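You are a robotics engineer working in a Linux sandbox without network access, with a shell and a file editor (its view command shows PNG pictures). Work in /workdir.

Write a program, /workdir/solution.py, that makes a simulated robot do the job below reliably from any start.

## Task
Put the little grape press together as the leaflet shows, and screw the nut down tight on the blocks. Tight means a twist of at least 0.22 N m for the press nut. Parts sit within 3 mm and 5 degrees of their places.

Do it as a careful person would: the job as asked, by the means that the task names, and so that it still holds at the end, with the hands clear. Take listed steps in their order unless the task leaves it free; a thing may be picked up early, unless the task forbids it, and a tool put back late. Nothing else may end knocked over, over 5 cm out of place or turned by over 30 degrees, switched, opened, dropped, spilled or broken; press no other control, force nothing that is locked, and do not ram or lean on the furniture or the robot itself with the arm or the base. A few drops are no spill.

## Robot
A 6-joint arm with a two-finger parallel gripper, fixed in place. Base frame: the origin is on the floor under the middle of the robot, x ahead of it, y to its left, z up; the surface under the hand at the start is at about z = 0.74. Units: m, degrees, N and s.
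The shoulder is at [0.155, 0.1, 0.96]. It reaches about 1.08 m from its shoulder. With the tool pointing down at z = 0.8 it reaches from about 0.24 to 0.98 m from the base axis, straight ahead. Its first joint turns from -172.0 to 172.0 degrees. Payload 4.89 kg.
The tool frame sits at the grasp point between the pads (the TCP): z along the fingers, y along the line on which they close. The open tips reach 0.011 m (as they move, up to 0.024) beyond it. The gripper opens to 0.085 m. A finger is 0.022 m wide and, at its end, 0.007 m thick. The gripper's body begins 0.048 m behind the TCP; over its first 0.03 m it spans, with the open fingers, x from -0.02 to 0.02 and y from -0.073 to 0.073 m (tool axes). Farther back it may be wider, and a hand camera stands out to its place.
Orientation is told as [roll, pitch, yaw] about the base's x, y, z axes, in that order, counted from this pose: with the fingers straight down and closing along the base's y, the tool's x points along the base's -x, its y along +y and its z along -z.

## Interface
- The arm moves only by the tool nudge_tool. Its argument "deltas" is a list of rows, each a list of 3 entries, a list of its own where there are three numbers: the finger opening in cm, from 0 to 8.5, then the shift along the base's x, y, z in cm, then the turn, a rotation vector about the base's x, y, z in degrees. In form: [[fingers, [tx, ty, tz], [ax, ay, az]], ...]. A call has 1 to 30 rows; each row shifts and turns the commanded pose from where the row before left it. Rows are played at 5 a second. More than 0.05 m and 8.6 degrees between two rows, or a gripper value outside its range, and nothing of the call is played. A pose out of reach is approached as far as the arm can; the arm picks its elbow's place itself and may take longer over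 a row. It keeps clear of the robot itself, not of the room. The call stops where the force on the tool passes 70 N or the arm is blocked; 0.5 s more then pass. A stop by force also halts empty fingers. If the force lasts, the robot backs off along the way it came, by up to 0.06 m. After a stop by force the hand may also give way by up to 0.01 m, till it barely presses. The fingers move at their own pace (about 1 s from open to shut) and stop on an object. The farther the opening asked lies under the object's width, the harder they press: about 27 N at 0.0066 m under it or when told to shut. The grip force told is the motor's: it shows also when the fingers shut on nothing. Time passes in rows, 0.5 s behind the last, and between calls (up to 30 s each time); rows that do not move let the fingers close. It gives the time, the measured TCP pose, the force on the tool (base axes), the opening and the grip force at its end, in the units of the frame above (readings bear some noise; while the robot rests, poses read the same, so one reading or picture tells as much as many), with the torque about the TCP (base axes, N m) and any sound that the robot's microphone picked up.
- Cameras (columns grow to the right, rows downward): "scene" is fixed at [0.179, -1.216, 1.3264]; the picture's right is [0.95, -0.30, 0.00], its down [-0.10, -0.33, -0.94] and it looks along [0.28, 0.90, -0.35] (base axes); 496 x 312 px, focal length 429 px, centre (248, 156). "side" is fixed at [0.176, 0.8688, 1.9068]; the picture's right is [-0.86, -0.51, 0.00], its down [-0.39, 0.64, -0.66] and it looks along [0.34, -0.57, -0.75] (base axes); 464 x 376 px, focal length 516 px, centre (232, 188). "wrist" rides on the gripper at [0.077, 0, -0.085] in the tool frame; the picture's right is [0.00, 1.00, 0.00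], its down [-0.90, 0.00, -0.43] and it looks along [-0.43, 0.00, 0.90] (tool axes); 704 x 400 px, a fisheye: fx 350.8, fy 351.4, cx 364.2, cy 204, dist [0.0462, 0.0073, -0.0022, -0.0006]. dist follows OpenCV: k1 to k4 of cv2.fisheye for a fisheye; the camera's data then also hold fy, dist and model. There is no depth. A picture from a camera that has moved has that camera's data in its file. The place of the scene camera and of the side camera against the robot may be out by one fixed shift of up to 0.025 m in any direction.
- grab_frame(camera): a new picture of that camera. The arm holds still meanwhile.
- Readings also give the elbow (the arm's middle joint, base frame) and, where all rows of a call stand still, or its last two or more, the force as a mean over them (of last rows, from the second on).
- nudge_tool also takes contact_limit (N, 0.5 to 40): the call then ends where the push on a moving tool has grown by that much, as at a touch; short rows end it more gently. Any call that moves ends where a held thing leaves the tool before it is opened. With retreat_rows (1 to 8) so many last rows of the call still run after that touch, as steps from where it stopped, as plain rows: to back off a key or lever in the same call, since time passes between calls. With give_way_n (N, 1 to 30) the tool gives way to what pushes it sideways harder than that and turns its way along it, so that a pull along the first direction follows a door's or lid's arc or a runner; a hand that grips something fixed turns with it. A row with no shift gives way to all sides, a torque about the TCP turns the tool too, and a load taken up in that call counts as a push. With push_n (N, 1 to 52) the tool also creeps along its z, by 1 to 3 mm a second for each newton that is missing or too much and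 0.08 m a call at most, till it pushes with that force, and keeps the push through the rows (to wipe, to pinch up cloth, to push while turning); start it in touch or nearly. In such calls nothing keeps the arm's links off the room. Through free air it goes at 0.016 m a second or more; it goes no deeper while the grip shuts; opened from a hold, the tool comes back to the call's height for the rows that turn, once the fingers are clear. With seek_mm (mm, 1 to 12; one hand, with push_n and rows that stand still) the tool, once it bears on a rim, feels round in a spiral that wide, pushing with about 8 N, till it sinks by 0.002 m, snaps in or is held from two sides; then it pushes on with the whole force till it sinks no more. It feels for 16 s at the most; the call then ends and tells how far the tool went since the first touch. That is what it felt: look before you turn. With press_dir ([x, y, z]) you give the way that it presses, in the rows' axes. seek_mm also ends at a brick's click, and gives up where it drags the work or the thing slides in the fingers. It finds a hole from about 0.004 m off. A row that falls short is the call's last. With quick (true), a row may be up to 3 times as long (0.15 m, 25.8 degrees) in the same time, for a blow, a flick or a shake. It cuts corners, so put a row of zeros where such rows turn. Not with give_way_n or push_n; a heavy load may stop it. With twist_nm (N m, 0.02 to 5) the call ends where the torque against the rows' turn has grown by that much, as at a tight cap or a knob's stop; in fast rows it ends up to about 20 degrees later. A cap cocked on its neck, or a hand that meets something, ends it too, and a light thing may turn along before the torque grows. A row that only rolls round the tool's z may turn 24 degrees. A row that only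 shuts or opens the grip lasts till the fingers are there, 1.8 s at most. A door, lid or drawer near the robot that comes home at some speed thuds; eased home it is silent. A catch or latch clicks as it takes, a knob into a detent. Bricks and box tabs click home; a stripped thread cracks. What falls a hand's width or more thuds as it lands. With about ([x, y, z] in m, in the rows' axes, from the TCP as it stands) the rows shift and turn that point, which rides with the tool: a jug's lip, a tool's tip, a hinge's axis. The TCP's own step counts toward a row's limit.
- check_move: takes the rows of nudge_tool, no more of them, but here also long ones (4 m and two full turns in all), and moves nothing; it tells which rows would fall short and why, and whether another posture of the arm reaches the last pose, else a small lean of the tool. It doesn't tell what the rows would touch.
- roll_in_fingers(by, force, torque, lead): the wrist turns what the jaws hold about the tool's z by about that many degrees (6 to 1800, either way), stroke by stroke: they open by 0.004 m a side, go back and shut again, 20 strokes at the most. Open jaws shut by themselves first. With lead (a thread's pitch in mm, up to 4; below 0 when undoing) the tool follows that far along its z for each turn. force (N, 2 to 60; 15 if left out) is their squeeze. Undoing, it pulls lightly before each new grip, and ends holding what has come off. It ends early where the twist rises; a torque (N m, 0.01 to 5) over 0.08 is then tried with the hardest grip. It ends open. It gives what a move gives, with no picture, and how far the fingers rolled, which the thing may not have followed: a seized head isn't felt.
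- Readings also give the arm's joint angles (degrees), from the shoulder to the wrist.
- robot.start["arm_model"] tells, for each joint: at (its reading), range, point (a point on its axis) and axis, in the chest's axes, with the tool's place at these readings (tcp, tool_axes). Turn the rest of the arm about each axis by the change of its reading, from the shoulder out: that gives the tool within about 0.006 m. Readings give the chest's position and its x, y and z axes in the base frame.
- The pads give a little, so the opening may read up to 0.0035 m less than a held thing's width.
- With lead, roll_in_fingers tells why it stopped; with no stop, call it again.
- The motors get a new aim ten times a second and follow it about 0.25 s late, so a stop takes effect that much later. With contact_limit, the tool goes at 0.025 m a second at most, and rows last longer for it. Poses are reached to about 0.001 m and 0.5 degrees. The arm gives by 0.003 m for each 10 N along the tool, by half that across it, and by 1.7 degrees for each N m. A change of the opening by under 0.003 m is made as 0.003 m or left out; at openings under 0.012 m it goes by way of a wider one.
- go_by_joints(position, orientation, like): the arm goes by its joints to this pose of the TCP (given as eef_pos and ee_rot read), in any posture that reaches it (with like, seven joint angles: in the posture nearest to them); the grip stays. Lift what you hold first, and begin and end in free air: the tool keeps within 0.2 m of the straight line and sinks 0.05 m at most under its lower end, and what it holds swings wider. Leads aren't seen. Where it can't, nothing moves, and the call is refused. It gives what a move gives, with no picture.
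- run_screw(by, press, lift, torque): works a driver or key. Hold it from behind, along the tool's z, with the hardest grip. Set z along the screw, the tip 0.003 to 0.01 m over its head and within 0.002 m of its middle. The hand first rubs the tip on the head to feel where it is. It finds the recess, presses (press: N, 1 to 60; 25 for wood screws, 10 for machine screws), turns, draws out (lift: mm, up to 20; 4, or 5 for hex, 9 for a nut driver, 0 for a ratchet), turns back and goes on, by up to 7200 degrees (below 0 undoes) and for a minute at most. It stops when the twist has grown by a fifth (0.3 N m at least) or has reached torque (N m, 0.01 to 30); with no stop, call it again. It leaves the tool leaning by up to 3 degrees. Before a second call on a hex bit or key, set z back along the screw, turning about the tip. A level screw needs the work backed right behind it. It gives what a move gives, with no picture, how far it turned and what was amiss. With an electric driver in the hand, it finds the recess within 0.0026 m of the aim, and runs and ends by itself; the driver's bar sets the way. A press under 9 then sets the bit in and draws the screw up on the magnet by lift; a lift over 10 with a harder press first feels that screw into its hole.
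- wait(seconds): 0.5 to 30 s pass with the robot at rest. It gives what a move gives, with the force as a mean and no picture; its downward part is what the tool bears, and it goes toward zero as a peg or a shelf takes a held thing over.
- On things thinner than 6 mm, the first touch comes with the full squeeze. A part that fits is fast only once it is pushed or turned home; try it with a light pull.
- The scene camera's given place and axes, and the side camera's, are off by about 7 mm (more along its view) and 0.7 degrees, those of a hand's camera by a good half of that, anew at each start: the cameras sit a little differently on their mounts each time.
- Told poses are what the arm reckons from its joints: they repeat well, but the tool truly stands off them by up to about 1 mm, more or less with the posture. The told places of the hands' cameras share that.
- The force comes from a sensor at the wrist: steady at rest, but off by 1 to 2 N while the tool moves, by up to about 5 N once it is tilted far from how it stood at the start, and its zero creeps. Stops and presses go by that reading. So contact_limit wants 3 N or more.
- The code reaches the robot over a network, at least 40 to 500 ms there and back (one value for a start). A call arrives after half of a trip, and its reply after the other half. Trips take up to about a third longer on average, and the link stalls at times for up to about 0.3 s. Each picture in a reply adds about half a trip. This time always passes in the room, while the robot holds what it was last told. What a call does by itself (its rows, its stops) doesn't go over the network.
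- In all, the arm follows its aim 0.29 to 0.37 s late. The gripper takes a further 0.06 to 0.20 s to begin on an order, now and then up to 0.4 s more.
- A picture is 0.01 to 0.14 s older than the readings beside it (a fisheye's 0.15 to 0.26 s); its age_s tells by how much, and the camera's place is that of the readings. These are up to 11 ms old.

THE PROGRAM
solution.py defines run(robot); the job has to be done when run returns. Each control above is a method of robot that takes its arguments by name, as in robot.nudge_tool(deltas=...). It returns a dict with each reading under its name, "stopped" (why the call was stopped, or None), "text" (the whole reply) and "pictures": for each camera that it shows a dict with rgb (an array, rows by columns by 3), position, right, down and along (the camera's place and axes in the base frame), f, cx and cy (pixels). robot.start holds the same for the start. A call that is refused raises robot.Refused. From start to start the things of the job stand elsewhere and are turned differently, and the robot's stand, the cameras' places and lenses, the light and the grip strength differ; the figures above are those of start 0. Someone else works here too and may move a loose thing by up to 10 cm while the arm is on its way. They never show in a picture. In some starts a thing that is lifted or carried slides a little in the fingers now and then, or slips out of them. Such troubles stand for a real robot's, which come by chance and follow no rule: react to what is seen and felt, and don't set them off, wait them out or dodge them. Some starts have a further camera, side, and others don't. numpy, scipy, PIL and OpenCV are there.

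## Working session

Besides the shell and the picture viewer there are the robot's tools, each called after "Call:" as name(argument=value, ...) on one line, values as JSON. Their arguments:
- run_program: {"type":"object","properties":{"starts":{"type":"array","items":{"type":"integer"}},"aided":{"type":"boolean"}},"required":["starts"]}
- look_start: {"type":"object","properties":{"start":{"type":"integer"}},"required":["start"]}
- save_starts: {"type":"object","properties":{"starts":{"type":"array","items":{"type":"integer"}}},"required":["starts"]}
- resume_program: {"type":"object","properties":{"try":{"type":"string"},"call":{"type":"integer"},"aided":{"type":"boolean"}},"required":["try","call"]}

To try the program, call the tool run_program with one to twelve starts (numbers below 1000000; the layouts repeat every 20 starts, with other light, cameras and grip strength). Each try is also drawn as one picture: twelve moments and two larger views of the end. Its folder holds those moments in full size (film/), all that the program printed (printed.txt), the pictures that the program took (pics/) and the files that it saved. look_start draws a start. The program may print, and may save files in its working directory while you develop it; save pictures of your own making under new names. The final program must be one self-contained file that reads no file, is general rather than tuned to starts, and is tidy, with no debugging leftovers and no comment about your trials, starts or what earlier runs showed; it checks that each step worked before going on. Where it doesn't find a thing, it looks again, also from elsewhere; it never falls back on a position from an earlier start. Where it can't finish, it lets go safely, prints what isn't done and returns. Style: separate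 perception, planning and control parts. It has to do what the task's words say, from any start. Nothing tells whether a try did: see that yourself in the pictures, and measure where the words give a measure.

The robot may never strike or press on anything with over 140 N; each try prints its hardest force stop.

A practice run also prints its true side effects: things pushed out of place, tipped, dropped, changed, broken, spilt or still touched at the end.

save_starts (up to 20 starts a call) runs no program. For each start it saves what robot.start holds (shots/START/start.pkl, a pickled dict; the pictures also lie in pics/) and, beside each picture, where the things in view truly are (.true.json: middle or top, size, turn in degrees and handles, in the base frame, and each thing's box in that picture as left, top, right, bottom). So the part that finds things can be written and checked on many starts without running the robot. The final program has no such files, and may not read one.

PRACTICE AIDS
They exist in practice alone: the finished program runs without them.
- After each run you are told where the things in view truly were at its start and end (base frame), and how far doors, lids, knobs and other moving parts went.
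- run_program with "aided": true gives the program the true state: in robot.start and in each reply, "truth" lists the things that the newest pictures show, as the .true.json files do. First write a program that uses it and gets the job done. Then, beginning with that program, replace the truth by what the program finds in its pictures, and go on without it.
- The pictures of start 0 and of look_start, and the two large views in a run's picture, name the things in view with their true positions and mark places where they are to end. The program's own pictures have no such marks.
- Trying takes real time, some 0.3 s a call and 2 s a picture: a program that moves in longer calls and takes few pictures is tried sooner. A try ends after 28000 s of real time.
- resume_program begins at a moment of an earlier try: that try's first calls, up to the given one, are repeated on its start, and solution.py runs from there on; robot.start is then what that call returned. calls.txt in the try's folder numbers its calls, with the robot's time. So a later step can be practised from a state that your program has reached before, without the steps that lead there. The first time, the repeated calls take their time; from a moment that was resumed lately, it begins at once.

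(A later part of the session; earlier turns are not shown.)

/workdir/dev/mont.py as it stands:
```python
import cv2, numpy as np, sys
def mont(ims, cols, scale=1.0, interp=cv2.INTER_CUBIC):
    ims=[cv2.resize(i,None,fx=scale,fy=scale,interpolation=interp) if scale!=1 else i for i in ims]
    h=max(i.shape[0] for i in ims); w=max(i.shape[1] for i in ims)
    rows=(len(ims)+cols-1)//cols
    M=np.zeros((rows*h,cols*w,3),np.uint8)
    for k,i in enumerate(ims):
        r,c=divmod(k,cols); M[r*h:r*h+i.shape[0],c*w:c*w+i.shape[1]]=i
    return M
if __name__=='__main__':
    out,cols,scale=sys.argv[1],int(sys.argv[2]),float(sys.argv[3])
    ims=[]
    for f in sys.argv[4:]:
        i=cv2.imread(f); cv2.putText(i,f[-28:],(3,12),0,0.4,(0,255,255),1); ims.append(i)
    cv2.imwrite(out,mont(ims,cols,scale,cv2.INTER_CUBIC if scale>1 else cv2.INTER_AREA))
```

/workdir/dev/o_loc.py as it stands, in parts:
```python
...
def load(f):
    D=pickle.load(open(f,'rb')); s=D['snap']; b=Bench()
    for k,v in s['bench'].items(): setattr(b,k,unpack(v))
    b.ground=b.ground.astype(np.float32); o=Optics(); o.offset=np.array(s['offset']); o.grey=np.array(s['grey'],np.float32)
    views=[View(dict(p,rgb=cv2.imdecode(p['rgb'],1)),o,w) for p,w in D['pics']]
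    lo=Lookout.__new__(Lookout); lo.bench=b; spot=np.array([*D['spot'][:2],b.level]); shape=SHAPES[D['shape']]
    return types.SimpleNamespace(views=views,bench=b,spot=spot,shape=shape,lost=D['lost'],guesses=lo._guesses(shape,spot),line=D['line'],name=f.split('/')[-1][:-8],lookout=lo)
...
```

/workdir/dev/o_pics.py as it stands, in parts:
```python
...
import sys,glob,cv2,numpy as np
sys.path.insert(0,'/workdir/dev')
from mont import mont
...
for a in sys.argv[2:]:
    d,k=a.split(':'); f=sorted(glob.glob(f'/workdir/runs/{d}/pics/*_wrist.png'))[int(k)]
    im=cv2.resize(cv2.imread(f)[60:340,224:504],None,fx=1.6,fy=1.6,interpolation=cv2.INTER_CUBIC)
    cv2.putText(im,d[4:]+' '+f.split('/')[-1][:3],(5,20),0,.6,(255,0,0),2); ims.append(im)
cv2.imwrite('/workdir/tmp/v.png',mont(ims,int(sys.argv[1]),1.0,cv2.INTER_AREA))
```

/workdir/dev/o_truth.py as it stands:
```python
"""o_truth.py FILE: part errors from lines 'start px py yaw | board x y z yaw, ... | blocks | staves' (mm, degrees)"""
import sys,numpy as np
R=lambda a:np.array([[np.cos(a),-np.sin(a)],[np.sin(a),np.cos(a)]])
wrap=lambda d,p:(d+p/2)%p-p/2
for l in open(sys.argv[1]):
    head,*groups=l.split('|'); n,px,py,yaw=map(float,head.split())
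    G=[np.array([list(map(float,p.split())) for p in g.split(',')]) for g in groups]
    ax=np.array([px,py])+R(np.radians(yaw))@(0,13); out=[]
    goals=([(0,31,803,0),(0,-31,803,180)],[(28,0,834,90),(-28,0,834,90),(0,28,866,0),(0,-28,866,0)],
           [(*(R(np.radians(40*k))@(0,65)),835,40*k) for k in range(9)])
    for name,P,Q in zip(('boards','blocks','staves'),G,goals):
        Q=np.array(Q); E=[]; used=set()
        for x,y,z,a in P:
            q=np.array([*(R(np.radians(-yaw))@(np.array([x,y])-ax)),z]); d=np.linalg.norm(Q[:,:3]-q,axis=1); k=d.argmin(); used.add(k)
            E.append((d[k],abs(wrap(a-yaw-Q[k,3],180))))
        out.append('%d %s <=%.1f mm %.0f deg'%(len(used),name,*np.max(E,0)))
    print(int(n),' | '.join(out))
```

Call:
run_program(starts=[50,51,52,53,54,55,56])

```text
start 50: the program ran to its end; ended at 1079 s after 451 calls; force stops 0; side effects: none; picture: runs/034_start50/film.png
truly, at the start (base frame, m): grape press middle [0.649, 0.048, 0.827], turned 94.0 degrees; half board middle [0.601, -0.162, 0.758], turned 39.0 degrees; half board middle [0.532, -0.425, 0.758], turned 107.0 degrees; notched block middle [0.702, -0.185, 0.759], turned 90.0 degrees; notched block middle [0.658, -0.409, 0.759], turned -2.0 degrees; notched block middle [0.634, -0.327, 0.759], turned -177.0 degrees; notched block middle [0.776, -0.288, 0.759], turned -32.0 degrees; oak stave middle [0.58, 0.398, 0.798], turned -82.0 degrees; oak stave middle [0.588, 0.347, 0.798], turned -82.0 degrees; oak stave middle [0.595, 0.295, 0.798], turned -82.0 degrees; oak stave middle [0.625, 0.405, 0.798], turned -82.0 degrees; oak stave middle [0.632, 0.353, 0.798], turned -82.0 degrees; oak stave middle [0.64, 0.302, 0.798], turned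 -82.0 degrees; oak stave middle [0.669, 0.411, 0.798], turned -82.0 degrees; oak stave middle [0.677, 0.36, 0.798], turned -82.0 degrees; oak stave middle [0.685, 0.308, 0.798], turned -82.0 degrees
truly, at the end (base frame, m): grape press middle [0.649, 0.048, 0.827], turned 94.0 degrees; half board middle [0.606, 0.046, 0.803], turned 94.0 degrees; half board middle [0.668, 0.049, 0.803], turned -86.0 degrees; notched block middle [0.634, 0.075, 0.834], turned -176.0 degrees; notched block middle [0.665, 0.049, 0.866], turned -86.0 degrees; notched block middle [0.609, 0.047, 0.866], turned 94.0 degrees; notched block middle [0.639, 0.02, 0.834], turned 3.0 degrees; oak stave middle [0.699, 0.029, 0.835], turned -106.0 degrees; oak stave middle [0.584, 0.085, 0.835], turned -126.0 degrees; oak stave middle [0.673, -0.007, 0.835], turned -146.0 degrees; oak stave middle [0.696, 0.074, 0.835], turned -66.0 degrees; oak stave middle [0.63, -0.017, 0.835], turned -6.0 degrees; oak stave middle [0.664, 0.106, 0.835], turned 154.0 degrees; oak stave middle [0.572, 0.043, 0.835], turned -86.0 degrees; oak stave middle [0.62, 0.11, 0.835], turned -166.0 degrees; oak stave middle [0.59, 0.002, 0.835], turned -46.0 degrees
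Trouble: the half board is not where it was.
The press is together and its nut is tight.

start 51: the program ran to its end; ended at 1001 s after 429 calls; force stops 0; side effects: none; picture: runs/034_start51/film.png
truly, at the start (base frame, m): grape press middle [0.682, 0.015, 0.827], turned -83.0 degrees; half board middle [0.634, -0.247, 0.758], turned -42.0 degrees; half board middle [0.804, -0.394, 0.758], turned -63.0 degrees; notched block middle [0.724, -0.162, 0.759], turned 173.0 degrees; notched block middle [0.648, -0.485, 0.759], turned 176.0 degrees; notched block middle [0.523, -0.161, 0.759], turned -168.0 degrees; notched block middle [0.719, -0.385, 0.759], turned -68.0 degrees; oak stave middle [0.524, 0.338, 0.798], turned -97.0 degrees; oak stave middle [0.518, 0.287, 0.798], turned -97.0 degrees; oak stave middle [0.511, 0.235, 0.798], turned -97.0 degrees; oak stave middle [0.569, 0.332, 0.798], turned -97.0 degrees; oak stave middle [0.562, 0.281, 0.798], turned -97.0 degrees; oak stave middle [0.556, 0.229, 0.798], turned -97.0 degrees; oak stave middle [0.614, 0.327, 0.798], turned -97.0 degrees; oak stave middle [0.607, 0.275, 0.798], turned -97.0 degrees; oak stave middle [0.6, 0.224, 0.798], turned -97.0 degrees
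truly, at the end (base frame, m): grape press middle [0.682, 0.015, 0.827], turned -83.0 degrees; half board middle [0.726, 0.02, 0.803], turned -83.0 degrees; half board middle [0.664, 0.012, 0.803], turned 97.0 degrees; notched block middle [0.692, 0.044, 0.834], turned -174.0 degrees; notched block middle [0.724, 0.019, 0.866], turned 96.0 degrees; notched block middle [0.699, -0.011, 0.834], turned -174.0 degrees; notched block middle [0.668, 0.013, 0.866], turned -84.0 degrees; oak stave middle [0.759, 0.024, 0.835], turned -83.0 degrees; oak stave middle [0.632, 0.031, 0.835], turned -103.0 degrees; oak stave middle [0.748, -0.02, 0.835], turned -123.0 degrees; oak stave middle [0.637, -0.013, 0.835], turned -63.0 degrees; oak stave middle [0.699, 0.081, 0.835], turned 177.0 degrees; oak stave middle [0.669, -0.044, 0.835], turned -23.0 degrees; oak stave middle [0.714, -0.045, 0.835], turned -163.0 degrees; oak stave middle [0.739, 0.063, 0.835], turned -43.0 degrees; oak stave middle [0.656, 0.068, 0.835], turned 37.0 degrees
The press is together and its nut is tight.

start 52: the program ran to its end; ended at 1251 s after 487 calls; force stops 0; side effects: none; picture: runs/034_start52/film.png
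truly, at the start (base frame, m): grape press middle [0.504, 0.453, 0.827], turned -41.0 degrees; half board middle [0.706, 0.529, 0.758], turned 132.0 degrees; half board middle [0.599, 0.25, 0.758], turned -46.0 degrees; notched block middle [0.679, 0.314, 0.759], turned -132.0 degrees; notched block middle [0.713, 0.16, 0.759], turned 155.0 degrees; notched block middle [0.69, 0.093, 0.759], turned -63.0 degrees; notched block middle [0.721, 0.266, 0.759], turned 82.0 degrees; oak stave middle [0.209, 0.546, 0.798], turned -44.0 degrees; oak stave middle [0.246, 0.51, 0.798], turned -44.0 degrees; oak stave middle [0.283, 0.474, 0.798], turned -44.0 degrees; oak stave middle [0.24, 0.579, 0.798], turned -44.0 degrees; oak stave middle [0.277, 0.542, 0.798], turned -44.0 degrees; oak stave middle [0.315, 0.506, 0.798], turned -44.0 degrees; oak stave middle [0.271, 0.611, 0.798], turned -44.0 degrees; oak stave middle [0.308, 0.575, 0.798], turned -44.0 degrees; oak stave middle [0.346, 0.538, 0.798], turned -44.0 degrees
truly, at the end (base frame, m): grape press middle [0.504, 0.453, 0.827], turned -41.0 degrees; half board middle [0.492, 0.439, 0.803], turned 139.0 degrees; half board middle [0.532, 0.487, 0.803], turned -41.0 degrees; notched block middle [0.491, 0.481, 0.834], turned -131.0 degrees; notched block middle [0.495, 0.442, 0.866], turned 139.0 degrees; notched block middle [0.531, 0.484, 0.866], turned -41.0 degrees; notched block middle [0.533, 0.444, 0.834], turned 49.0 degrees; oak stave middle [0.554, 0.512, 0.835], turned -41.0 degrees; oak stave middle [0.568, 0.43, 0.835], turned -121.0 degrees; oak stave middle [0.512, 0.528, 0.835], turned 0.0 degrees; oak stave middle [0.489, 0.402, 0.835], turned -21.0 degrees; oak stave middle [0.471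, 0.513, 0.835], turned -141.0 degrees; oak stave middle [0.534, 0.402, 0.835], turned 20.0 degrees; oak stave middle [0.455, 0.432, 0.835], turned -61.0 degrees; oak stave middle [0.576, 0.473, 0.835], turned -81.0 degrees; oak stave middle [0.448, 0.475, 0.835], turned 79.0 degrees
Trouble: the half board is not where it was.
Trouble: the half board slipped out of the fingers.
Trouble: the block slipped out of the fingers.
The press is together and its nut is tight.

start 53: the program ran to its end; ended at 1412 s after 502 calls; force stops 0; side effects: none; picture: runs/034_start53/film.png
truly, at the start (base frame, m): grape press middle [0.599, 0.011, 0.827], turned -93.0 degrees; half board middle [0.515, -0.406, 0.758], turned -168.0 degrees; half board middle [0.644, -0.185, 0.758], turned 29.0 degrees; notched block middle [0.807, -0.154, 0.759], turned -5.0 degrees; notched block middle [0.542, -0.303, 0.759], turned 112.0 degrees; notched block middle [0.467, -0.16, 0.759], turned 162.0 degrees; notched block middle [0.453, -0.289, 0.759], turned -76.0 degrees; oak stave middle [0.53, 0.312, 0.798], turned -100.0 degrees; oak stave middle [0.521, 0.261, 0.798], turned -100.0 degrees; oak stave middle [0.512, 0.209, 0.798], turned -100.0 degrees; oak stave middle [0.574, 0.304, 0.798], turned -100.0 degrees; oak stave middle [0.565, 0.253, 0.798], turned -100.0 degrees; oak stave middle [0.556, 0.202, 0.798], turned -100.0 degrees; oak stave middle [0.618, 0.296, 0.798], turned -100.0 degrees; oak stave middle [0.61, 0.245, 0.798], turned -100.0 degrees; oak stave middle [0.601, 0.194, 0.798], turned -100.0 degrees
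truly, at the end (base frame, m): grape press middle [0.599, 0.011, 0.827], turned -93.0 degrees; half board middle [0.643, 0.008, 0.803], turned -93.0 degrees; half board middle [0.581, 0.012, 0.803], turned 87.0 degrees; notched block middle [0.61, -0.018, 0.834], turned -3.0 degrees; notched block middle [0.613, 0.038, 0.834], turned 177.0 degrees; notched block middle [0.639, 0.008, 0.866], turned 87.0 degrees; notched block middle [0.584, 0.011, 0.866], turned -94.0 degrees; oak stave middle [0.677, 0.006, 0.835], turned -93.0 degrees; oak stave middle [0.619, -0.054, 0.835], turned -173.0 degrees; oak stave middle [0.663, 0.049, 0.835], turned -53.0 degrees; oak stave middle [0.549, -0.009, 0.835], turned -74.0 degrees; oak stave middle [0.626, 0.074, 0.835], turned 167.0 degrees; oak stave middle [0.576, -0.045, 0.835], turned -33.0 degrees; oak stave middle [0.552, 0.036, 0.835], turned -113.0 degrees; oak stave middle [0.659, -0.034, 0.835], turned -133.0 degrees; oak stave middle [0.582, 0.069, 0.835], turned 27.0 degrees
Trouble: the block slipped out of the fingers.
Trouble: a block had to be pushed into the open.
Trouble: the stave slipped out of the fingers.
The press is together and its nut is tight.

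start 54: the program ran to its end; ended at 1606 s after 537 calls; force stops 0; side effects: none; picture: runs/034_start54/film.png
truly, at the start (base frame, m): grape press middle [0.832, -0.026, 0.827], turned -82.0 degrees; half board middle [0.613, -0.142, 0.758], turned -66.0 degrees; half board middle [0.652, -0.471, 0.758], turned 84.0 degrees; notched block middle [0.593, -0.336, 0.759], turned 75.0 degrees; notched block middle [0.704, -0.245, 0.759], turned 11.0 degrees; notched block middle [0.779, -0.355, 0.759], turned -115.0 degrees; notched block middle [0.876, -0.363, 0.759], turned -165.0 degrees; oak stave middle [0.693, 0.269, 0.798], turned -76.0 degrees; oak stave middle [0.706, 0.218, 0.798], turned -76.0 degrees; oak stave middle [0.718, 0.168, 0.798], turned -76.0 degrees; oak stave middle [0.737, 0.28, 0.798], turned -76.0 degrees; oak stave middle [0.749, 0.229, 0.798], turned -76.0 degrees; oak stave middle [0.762, 0.179, 0.798], turned -76.0 degrees; oak stave middle [0.781, 0.29, 0.798], turned -76.0 degrees; oak stave middle [0.793, 0.24, 0.798], turned -76.0 degrees; oak stave middle [0.806, 0.189, 0.798], turned -76.0 degrees
truly, at the end (base frame, m): grape press middle [0.832, -0.026, 0.827], turned -82.0 degrees; half board middle [0.876, -0.021, 0.803], turned -82.0 degrees; half board middle [0.814, -0.029, 0.803], turned 98.0 degrees; notched block middle [0.874, -0.021, 0.866], turned 98.0 degrees; notched block middle [0.841, 0.003, 0.834], turned 8.0 degrees; notched block middle [0.849, -0.053, 0.834], turned -173.0 degrees; notched block middle [0.818, -0.028, 0.866], turned -83.0 degrees; oak stave middle [0.91, -0.016, 0.835], turned -82.0 degrees; oak stave middle [0.865, -0.087, 0.835], turned 18.0 degrees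; oak stave middle [0.889, 0.024, 0.835], turned -42.0 degrees; oak stave middle [0.787, -0.055, 0.835], turned -62.0 degrees; oak stave middle [0.848, 0.04, 0.835], turned -2.0 degrees; oak stave middle [0.821, -0.085, 0.835], turned -22.0 degrees; oak stave middle [0.782, -0.01, 0.835], turned -102.0 degrees; oak stave middle [0.9, -0.059, 0.835], turned -122.0 degrees; oak stave middle [0.805, 0.027, 0.835], turned 38.0 degrees
Trouble: the stave is not where it was.
Trouble: the stave slipped out of the fingers.
Trouble: the stave does not go into its place.
The press is together and its nut is tight.

start 55: the program ran to its end; ended at 1033 s after 437 calls; force stops 0; side effects: none; picture: runs/034_start55/film.png
truly, at the start (base frame, m): grape press middle [0.736, -0.001, 0.827], turned -101.0 degrees; half board middle [0.619, -0.232, 0.758], turned -85.0 degrees; half board middle [0.56, -0.455, 0.758], turned 93.0 degrees; notched block middle [0.914, -0.177, 0.759], turned 166.0 degrees; notched block middle [0.81, -0.212, 0.759], turned -134.0 degrees; notched block middle [0.711, -0.222, 0.759], turned -10.0 degrees; notched block middle [0.752, -0.377, 0.759], turned -23.0 degrees; oak stave middle [0.646, 0.329, 0.798], turned -87.0 degrees; oak stave middle [0.649, 0.277, 0.798], turned -87.0 degrees; oak stave middle [0.652, 0.225, 0.798], turned -87.0 degrees; oak stave middle [0.691, 0.331, 0.798], turned -87.0 degrees; oak stave middle [0.694, 0.279, 0.798], turned -87.0 degrees; oak stave middle [0.697, 0.227, 0.798], turned -87.0 degrees; oak stave middle [0.736, 0.333, 0.798], turned -87.0 degrees; oak stave middle [0.739, 0.281, 0.798], turned -87.0 degrees; oak stave middle [0.742, 0.229, 0.798], turned -87.0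 degrees
truly, at the end (base frame, m): grape press middle [0.736, -0.001, 0.827], turned -101.0 degrees; half board middle [0.78, -0.01, 0.803], turned -101.0 degrees; half board middle [0.719, 0.001, 0.803], turned 79.0 degrees; notched block middle [0.777, -0.01, 0.866], turned 79.0 degrees; notched block middle [0.755, 0.023, 0.834], turned 169.0 degrees; notched block middle [0.744, -0.032, 0.834], turned -11.0 degrees; notched block middle [0.722, 0.001, 0.866], turned -101.0 degrees; oak stave middle [0.813, -0.016, 0.835], turned -100.0 degrees; oak stave middle [0.748, -0.069, 0.835], turned 179.0 degrees; oak stave middle [0.806, 0.028, 0.835], turned -61.0 degrees; oak stave middle [0.685, -0.014, 0.835], turned -80.0 degrees; oak stave middle [0.772, 0.057, 0.835], turned -21.0 degrees; oak stave middle [0.707, -0.054, 0.835], turned -41.0 degrees; oak stave middle [0.693, 0.029, 0.835], turned -121.0 degrees; oak stave middle [0.791, -0.054, 0.835], turned -140.0 degrees; oak stave middle [0.728, 0.057, 0.835], turned 19.0 degrees
The press is together and its nut is tight.

start 56: the program ran to its end; ended at 1014 s after 428 calls; force stops 0; side effects: none; picture: runs/034_start56/film.png
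truly, at the start (base frame, m): grape press middle [0.8, -0.055, 0.827], turned -87.0 degrees; half board middle [0.632, -0.259, 0.758], turned -111.0 degrees; half board middle [0.642, -0.411, 0.758], turned 11.0 degrees; notched block middle [0.553, -0.135, 0.759], turned 124.0 degrees; notched block middle [0.557, -0.313, 0.759], turned -93.0 degrees; notched block middle [0.755, -0.294, 0.759], turned 83.0 degrees; notched block middle [0.672, -0.504, 0.759], turned 130.0 degrees; oak stave middle [0.58, 0.22, 0.798], turned -92.0 degrees; oak stave middle [0.578, 0.168, 0.798], turned -92.0 degrees; oak stave middle [0.576, 0.117, 0.798], turned -92.0 degrees; oak stave middle [0.625, 0.219, 0.798], turned -92.0 degrees; oak stave middle [0.623, 0.167, 0.798], turned -92.0 degrees; oak stave middle [0.621, 0.115, 0.798], turned -92.0 degrees; oak stave middle [0.67, 0.217, 0.798], turned -92.0 degrees; oak stave middle [0.668, 0.165, 0.798], turned -92.0 degrees; oak stave middle [0.666, 0.113, 0.798], turned -92.0 degrees
truly, at the end (base frame, m): grape press middle [0.801, -0.055, 0.827], turned -87.0 degrees; half board middle [0.845, -0.052, 0.803], turned -87.0 degrees; half board middle [0.783, -0.056, 0.803], turned 94.0 degrees; notched block middle [0.816, -0.082, 0.834], turned -177.0 degrees; notched block middle [0.786, -0.056, 0.866], turned -87.0 degrees; notched block middle [0.812, -0.026, 0.834], turned -177.0 degrees; notched block middle [0.842, -0.053, 0.866], turned 93.0 degrees; oak stave middle [0.878, -0.05, 0.835], turned -87.0 degrees; oak stave middle [0.751, -0.036, 0.835], turned -107.0 degrees; oak stave middle [0.821, 0.01, 0.835], turned -7.0 degrees; oak stave middle [0.753, -0.08, 0.835], turned -67.0 degrees; oak stave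 middle [0.865, -0.093, 0.835], turned -126.0 degrees; oak stave middle [0.784, -0.113, 0.835], turned -27.0 degrees; oak stave middle [0.829, -0.117, 0.835], turned -167.0 degrees; oak stave middle [0.861, -0.009, 0.835], turned -47.0 degrees; oak stave middle [0.778, 0.0, 0.835], turned 34.0 degrees
The press is together and its nut is tight.
```

```bash
cd /workdir && cat > tmp/truth34.txt <<'EOF'
50 649 48 94 | 606 46 803 94, 668 49 803 -86 | 634 75 834 -176, 665 49 866 -86, 609 47 866 94, 639 20 834 3 | 699 29 835 -106, 584 85 835 -126, 673 -7 835 -146, 696 74 835 -66, 630 -17 835 -6, 664 106 835 154, 572 43 835 -86, 620 110 835 -166, 590 2 835 -46
51 682 15 -83 | 726 20 803 -83, 664 12 803 97 | 692 44 834 -174, 724 19 866 96, 699 -11 834 -174, 668 13 866 -84 | 759 24 835 -83, 632 31 835 -103, 748 -20 835 -123, 637 -13 835 -63, 699 81 835 177, 669 -44 835 -23, 714 -45 835 -163, 739 63 835 -43, 656 68 835 37
52 504 453 -41 | 492 439 803 139, 532 487 803 -41 | 491 481 834 -131, 495 442 866 139, 531 484 866 -41, 533 444 834 49 | 554 512 835 -41, 568 430 835 -121, 512 528 835 0, 489 402 835 -21, 471 513 835 -141, 534 402 835 20, 455 432 835 -61, 576 473 835 -81, 448 475 835 79
53 599 11 -93 | 643 8 803 -93, 581 12 803 87 | 610 -18 834 -3, 613 38 834 177, 639 8 866 87, 584 11 866 -94 | 677 6 835 -93, 619 -54 835 -173, 663 49 835 -53, 549 -9 835 -74, 626 74 835 167, 576 -45 835 -33, 552 36 835 -113, 659 -34 835 -133, 582 69 835 27
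54 832 -26 -82 | 876 -21 803 -82, 814 -29 803 98 | 874 -21 866 98, 841 3 834 8, 849 -53 834 -173, 818 -28 866 -83 | 910 -16 835 -82, 865 -87 835 18, 889 24 835 -42, 787 -55 835 -62, 848 40 835 -2, 821 -85 835 -22, 782 -10 835 -102, 900 -59 835 -122, 805 27 835 38
55 736 -1 -101 | 780 -10 803 -101, 719 1 803 79 | 777 -10 866 79, 755 23 834 169, 744 -32 834 -11, 722 1 866 -101 | 813 -16 835 -100, 748 -69 835 179, 806 28 835 -61, 685 -14 835 -80, 772 57 835 -21, 707 -54 835 -41, 693 29 835 -121, 791 -54 835 -140, 728 57 835 19
56 801 -55 -87 | 845 -52 803 -87, 783 -56 803 94 | 816 -82 834 -177, 786 -56 866 -87, 812 -26 834 -177, 842 -53 866 93 | 878 -50 835 -87, 751 -36 835 -107, 821 10 835 -7, 753 -80 835 -67, 865 -93 835 -126, 784 -113 835 -27, 829 -117 835 -167, 861 -9 835 -47, 778 0 835 34
EOF
python3 dev/o_truth.py tmp/truth34.txt; rm -f tmp/v.png; python3 - <<'EOF'
import cv2,sys,glob,numpy as np
sys.path.insert(0,'/workdir/dev')
from mont import mont
ims=[]
for s in range(50,57):
    d=f'/workdir/runs/034_start{s}'
    a=cv2.imread(sorted(glob.glob(d+'/film/*.png'))[-1]); a=cv2.resize(a,(400,int(400*a.shape[0]/a.shape[1])),interpolation=cv2.INTER_AREA)[:250]
    a=cv2.copyMakeBorder(a,0,250-a.shape[0],0,0,0)
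    b=cv2.resize(cv2.imread(sorted(glob.glob(d+'/pics/*_wrist.png'))[-4])[60:340,224:504],(250,250),interpolation=cv2.INTER_AREA)
    im=np.hstack([a,b]); cv2.putText(im,str(s),(5,22),0,.8,(255,0,0),2); ims.append(im)
cv2.imwrite('/workdir/tmp/v.png',mont(ims,2,1.0,cv2.INTER_AREA))
EOF
cmp solution.py runs/034_start50/solution.py && cmp solution.py runs/033_start43/solution.py && echo same program
```

```text
50 2 boards <=1.4 mm 0 deg | 4 blocks <=2.1 mm 1 deg | 9 staves <=0.9 mm 0 deg
51 2 boards <=0.8 mm 0 deg | 4 blocks <=1.6 mm 1 deg | 9 staves <=1.8 mm 0 deg
52 2 boards <=1.2 mm 0 deg | 4 blocks <=0.9 mm 0 deg | 9 staves <=1.7 mm 1 deg
53 2 boards <=0.7 mm 0 deg | 4 blocks <=1.3 mm 1 deg | 9 staves <=1.0 mm 1 deg
54 2 boards <=1.2 mm 0 deg | 4 blocks <=1.6 mm 1 deg | 9 staves <=1.2 mm 0 deg
55 2 boards <=1.6 mm 0 deg | 4 blocks <=1.4 mm 0 deg | 9 staves <=1.7 mm 1 deg
56 2 boards <=0.7 mm 1 deg | 4 blocks <=0.6 mm 0 deg | 9 staves <=1.3 mm 1 deg
same program
```

View /workdir/tmp/v.png

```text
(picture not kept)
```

```bash
cd /workdir && cmp solution.py tmp/final_a.py && rm -f tmp/v.png && python3 - <<'EOF'
import cv2,sys,glob,json
sys.path.insert(0,'/workdir/dev')
from mont import mont
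ims=[]
for d,k in (('033_start45',76),('033_start45',77),('033_start45',78),('033_start45',79),('033_start43',68),('033_start43',73)):
    f=sorted(glob.glob(f'/workdir/runs/{d}/pics/*_wrist.png'))[k]; im=cv2.imread(f)
    cv2.putText(im,d[4:]+' '+f.split('/')[-1][:3],(5,20),0,.7,(255,0,0),2); ims.append(im)
cv2.imwrite('/workdir/tmp/v.png',mont(ims,2,0.95,cv2.INTER_AREA))
fs=sorted(glob.glob('/workdir/runs/034_start54/pics/*_wrist.json'))
print(' ; '.join('%d:%s %s'%(k,fs[k][-14:-11],' '.join('%.2f'%x for x in json.load(open(fs[k]))['position'])) for k in range(44,len(fs)-25)))
EOF
```

```text
44:138 0.60 -0.31 0.88 ; 45:142 0.89 0.01 1.02 ; 46:145 0.87 0.00 1.00 ; 47:149 0.87 0.00 1.05 ; 48:151 0.79 0.25 1.01 ; 49:154 0.79 0.25 0.94 ; 50:158 0.74 0.01 1.02 ; 51:160 0.76 -0.01 1.00 ; 52:167 0.76 -0.01 1.02 ; 53:169 0.75 0.24 1.01 ; 54:172 0.54 0.12 1.03 ; 55:175 0.71 0.30 1.09 ; 56:178 0.77 0.04 1.09 ; 57:180 0.89 0.14 1.09 ; 58:182 0.65 -0.02 1.03 ; 59:185 0.75 0.24 1.01 ; 60:187 0.75 0.24 0.94 ; 61:191 0.76 -0.08 1.02 ; 62:193 0.77 -0.06 1.00 ; 63:198 0.77 -0.06 1.02 ; 64:200 0.70 0.23 1.01 ; 65:202 0.70 0.23 0.94 ; 66:207 0.86 0.08 1.02 ; 67:209 0.84 0.07 1.00 ; 68:213 0.84 0.07 1.02 ; 69:215 0.81 0.18 1.01 ; 70:218 0.81 0.18 0.94 ; 71:222 0.89 -0.12 1.02 ; 72:224 0.87 -0.11 1.00 ; 73:228 0.87 -0.11 1.02 ; 74:231 0.73 0.30 1.00 ; 75:233 0.73 0.30 0.93 ; 76:237 0.77 0.07 1.02 ; 77:239 0.77 0.04 1.00 ; 78:244 0.77 0.04 1.02 ; 79:246 0.69 0.29 1.00 ; 80:248 0.69 0.29 0.93 ; 81:252 0.80 -0.13 1.02 ; 82:254 0.79 -0.11 1.00 ; 83:259 0.79 -0.11 1.02 ; 84:261 0.77 0.36 1.00 ; 85:263 0.76 0.36 0.93 ; 86:267 0.77 0.06 1.02 ; 87:269 0.80 0.06 1.00 ; 88:274 0.80 0.06 1.02 ; 89:277 0.75 0.21 1.00 ; 90:279 0.75 0.21 0.93 ; 91:283 0.80 -0.13 1.02 ; 92:286 0.82 -0.12 1.00 ; 93:290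 0.82 -0.12 1.02 ; 94:293 0.67 0.34 1.00 ; 95:295 0.67 0.34 0.93 ; 96:302 0.70 0.08 0.98 ; 97:304 0.89 0.24 1.05 ; 98:307 0.92 -0.02 1.05 ; 99:309 0.79 -0.07 0.98 ; 100:311 0.79 0.10 1.05 ; 101:314 0.88 0.24 0.95 ; 102:316 0.88 0.24 0.88 ; 103:319 0.88 0.24 0.91 ; 104:321 0.65 0.26 0.86 ; 105:323 0.66 0.26 0.84 ; 106:328 0.66 0.26 0.86 ; 107:330 0.66 0.26 0.85 ; 108:336 0.66 0.26 0.87 ; 109:338 0.66 0.26 0.85 ; 110:343 0.66 0.26 0.87 ; 111:345 0.66 0.26 0.86 ; 112:353 0.57 0.21 1.03 ; 113:355 0.71 0.40 1.09 ; 114:359 0.81 0.16 1.09 ; 115:361 0.92 0.27 1.09 ; 116:363 0.69 0.08 1.03 ; 117:365 0.72 0.24 0.85 ; 118:367 0.73 0.24 0.88 ; 119:370 0.73 0.24 0.81 ; 120:374 0.74 0.17 0.97 ; 121:376 0.74 0.17 0.95 ; 122:380 0.74 0.17 1.00 ; 123:382 0.70 0.24 1.01 ; 124:384 0.70 0.24 0.94 ; 125:388 0.92 0.06 1.02 ; 126:390 0.90 0.06 1.00 ; 127:395 0.90 0.06 1.02 ; 128:397 0.61 -0.02 1.03 ; 129:399 0.81 0.11 1.09 ; 130:402 0.80 -0.16 1.09 ; 131:404 0.95 -0.10 1.09 ; 132:406 0.67 -0.18 1.03 ; 133:408 0.89 0.41 0.93 ; 134:410 0.89 0.41 0.86 ; 135:415 0.74 -0.01 1.03 ; 136:417 0.74 -0.01 1.01 ; 137:421 0.74 -0.01 1.03 ; 138:423 0.85 -0.19 0.91 ; 139:425 0.85 -0.19 0.84 ; 140:429 0.53 -0.21 0.87 ; 141:431 0.53 -0.21 0.85
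```

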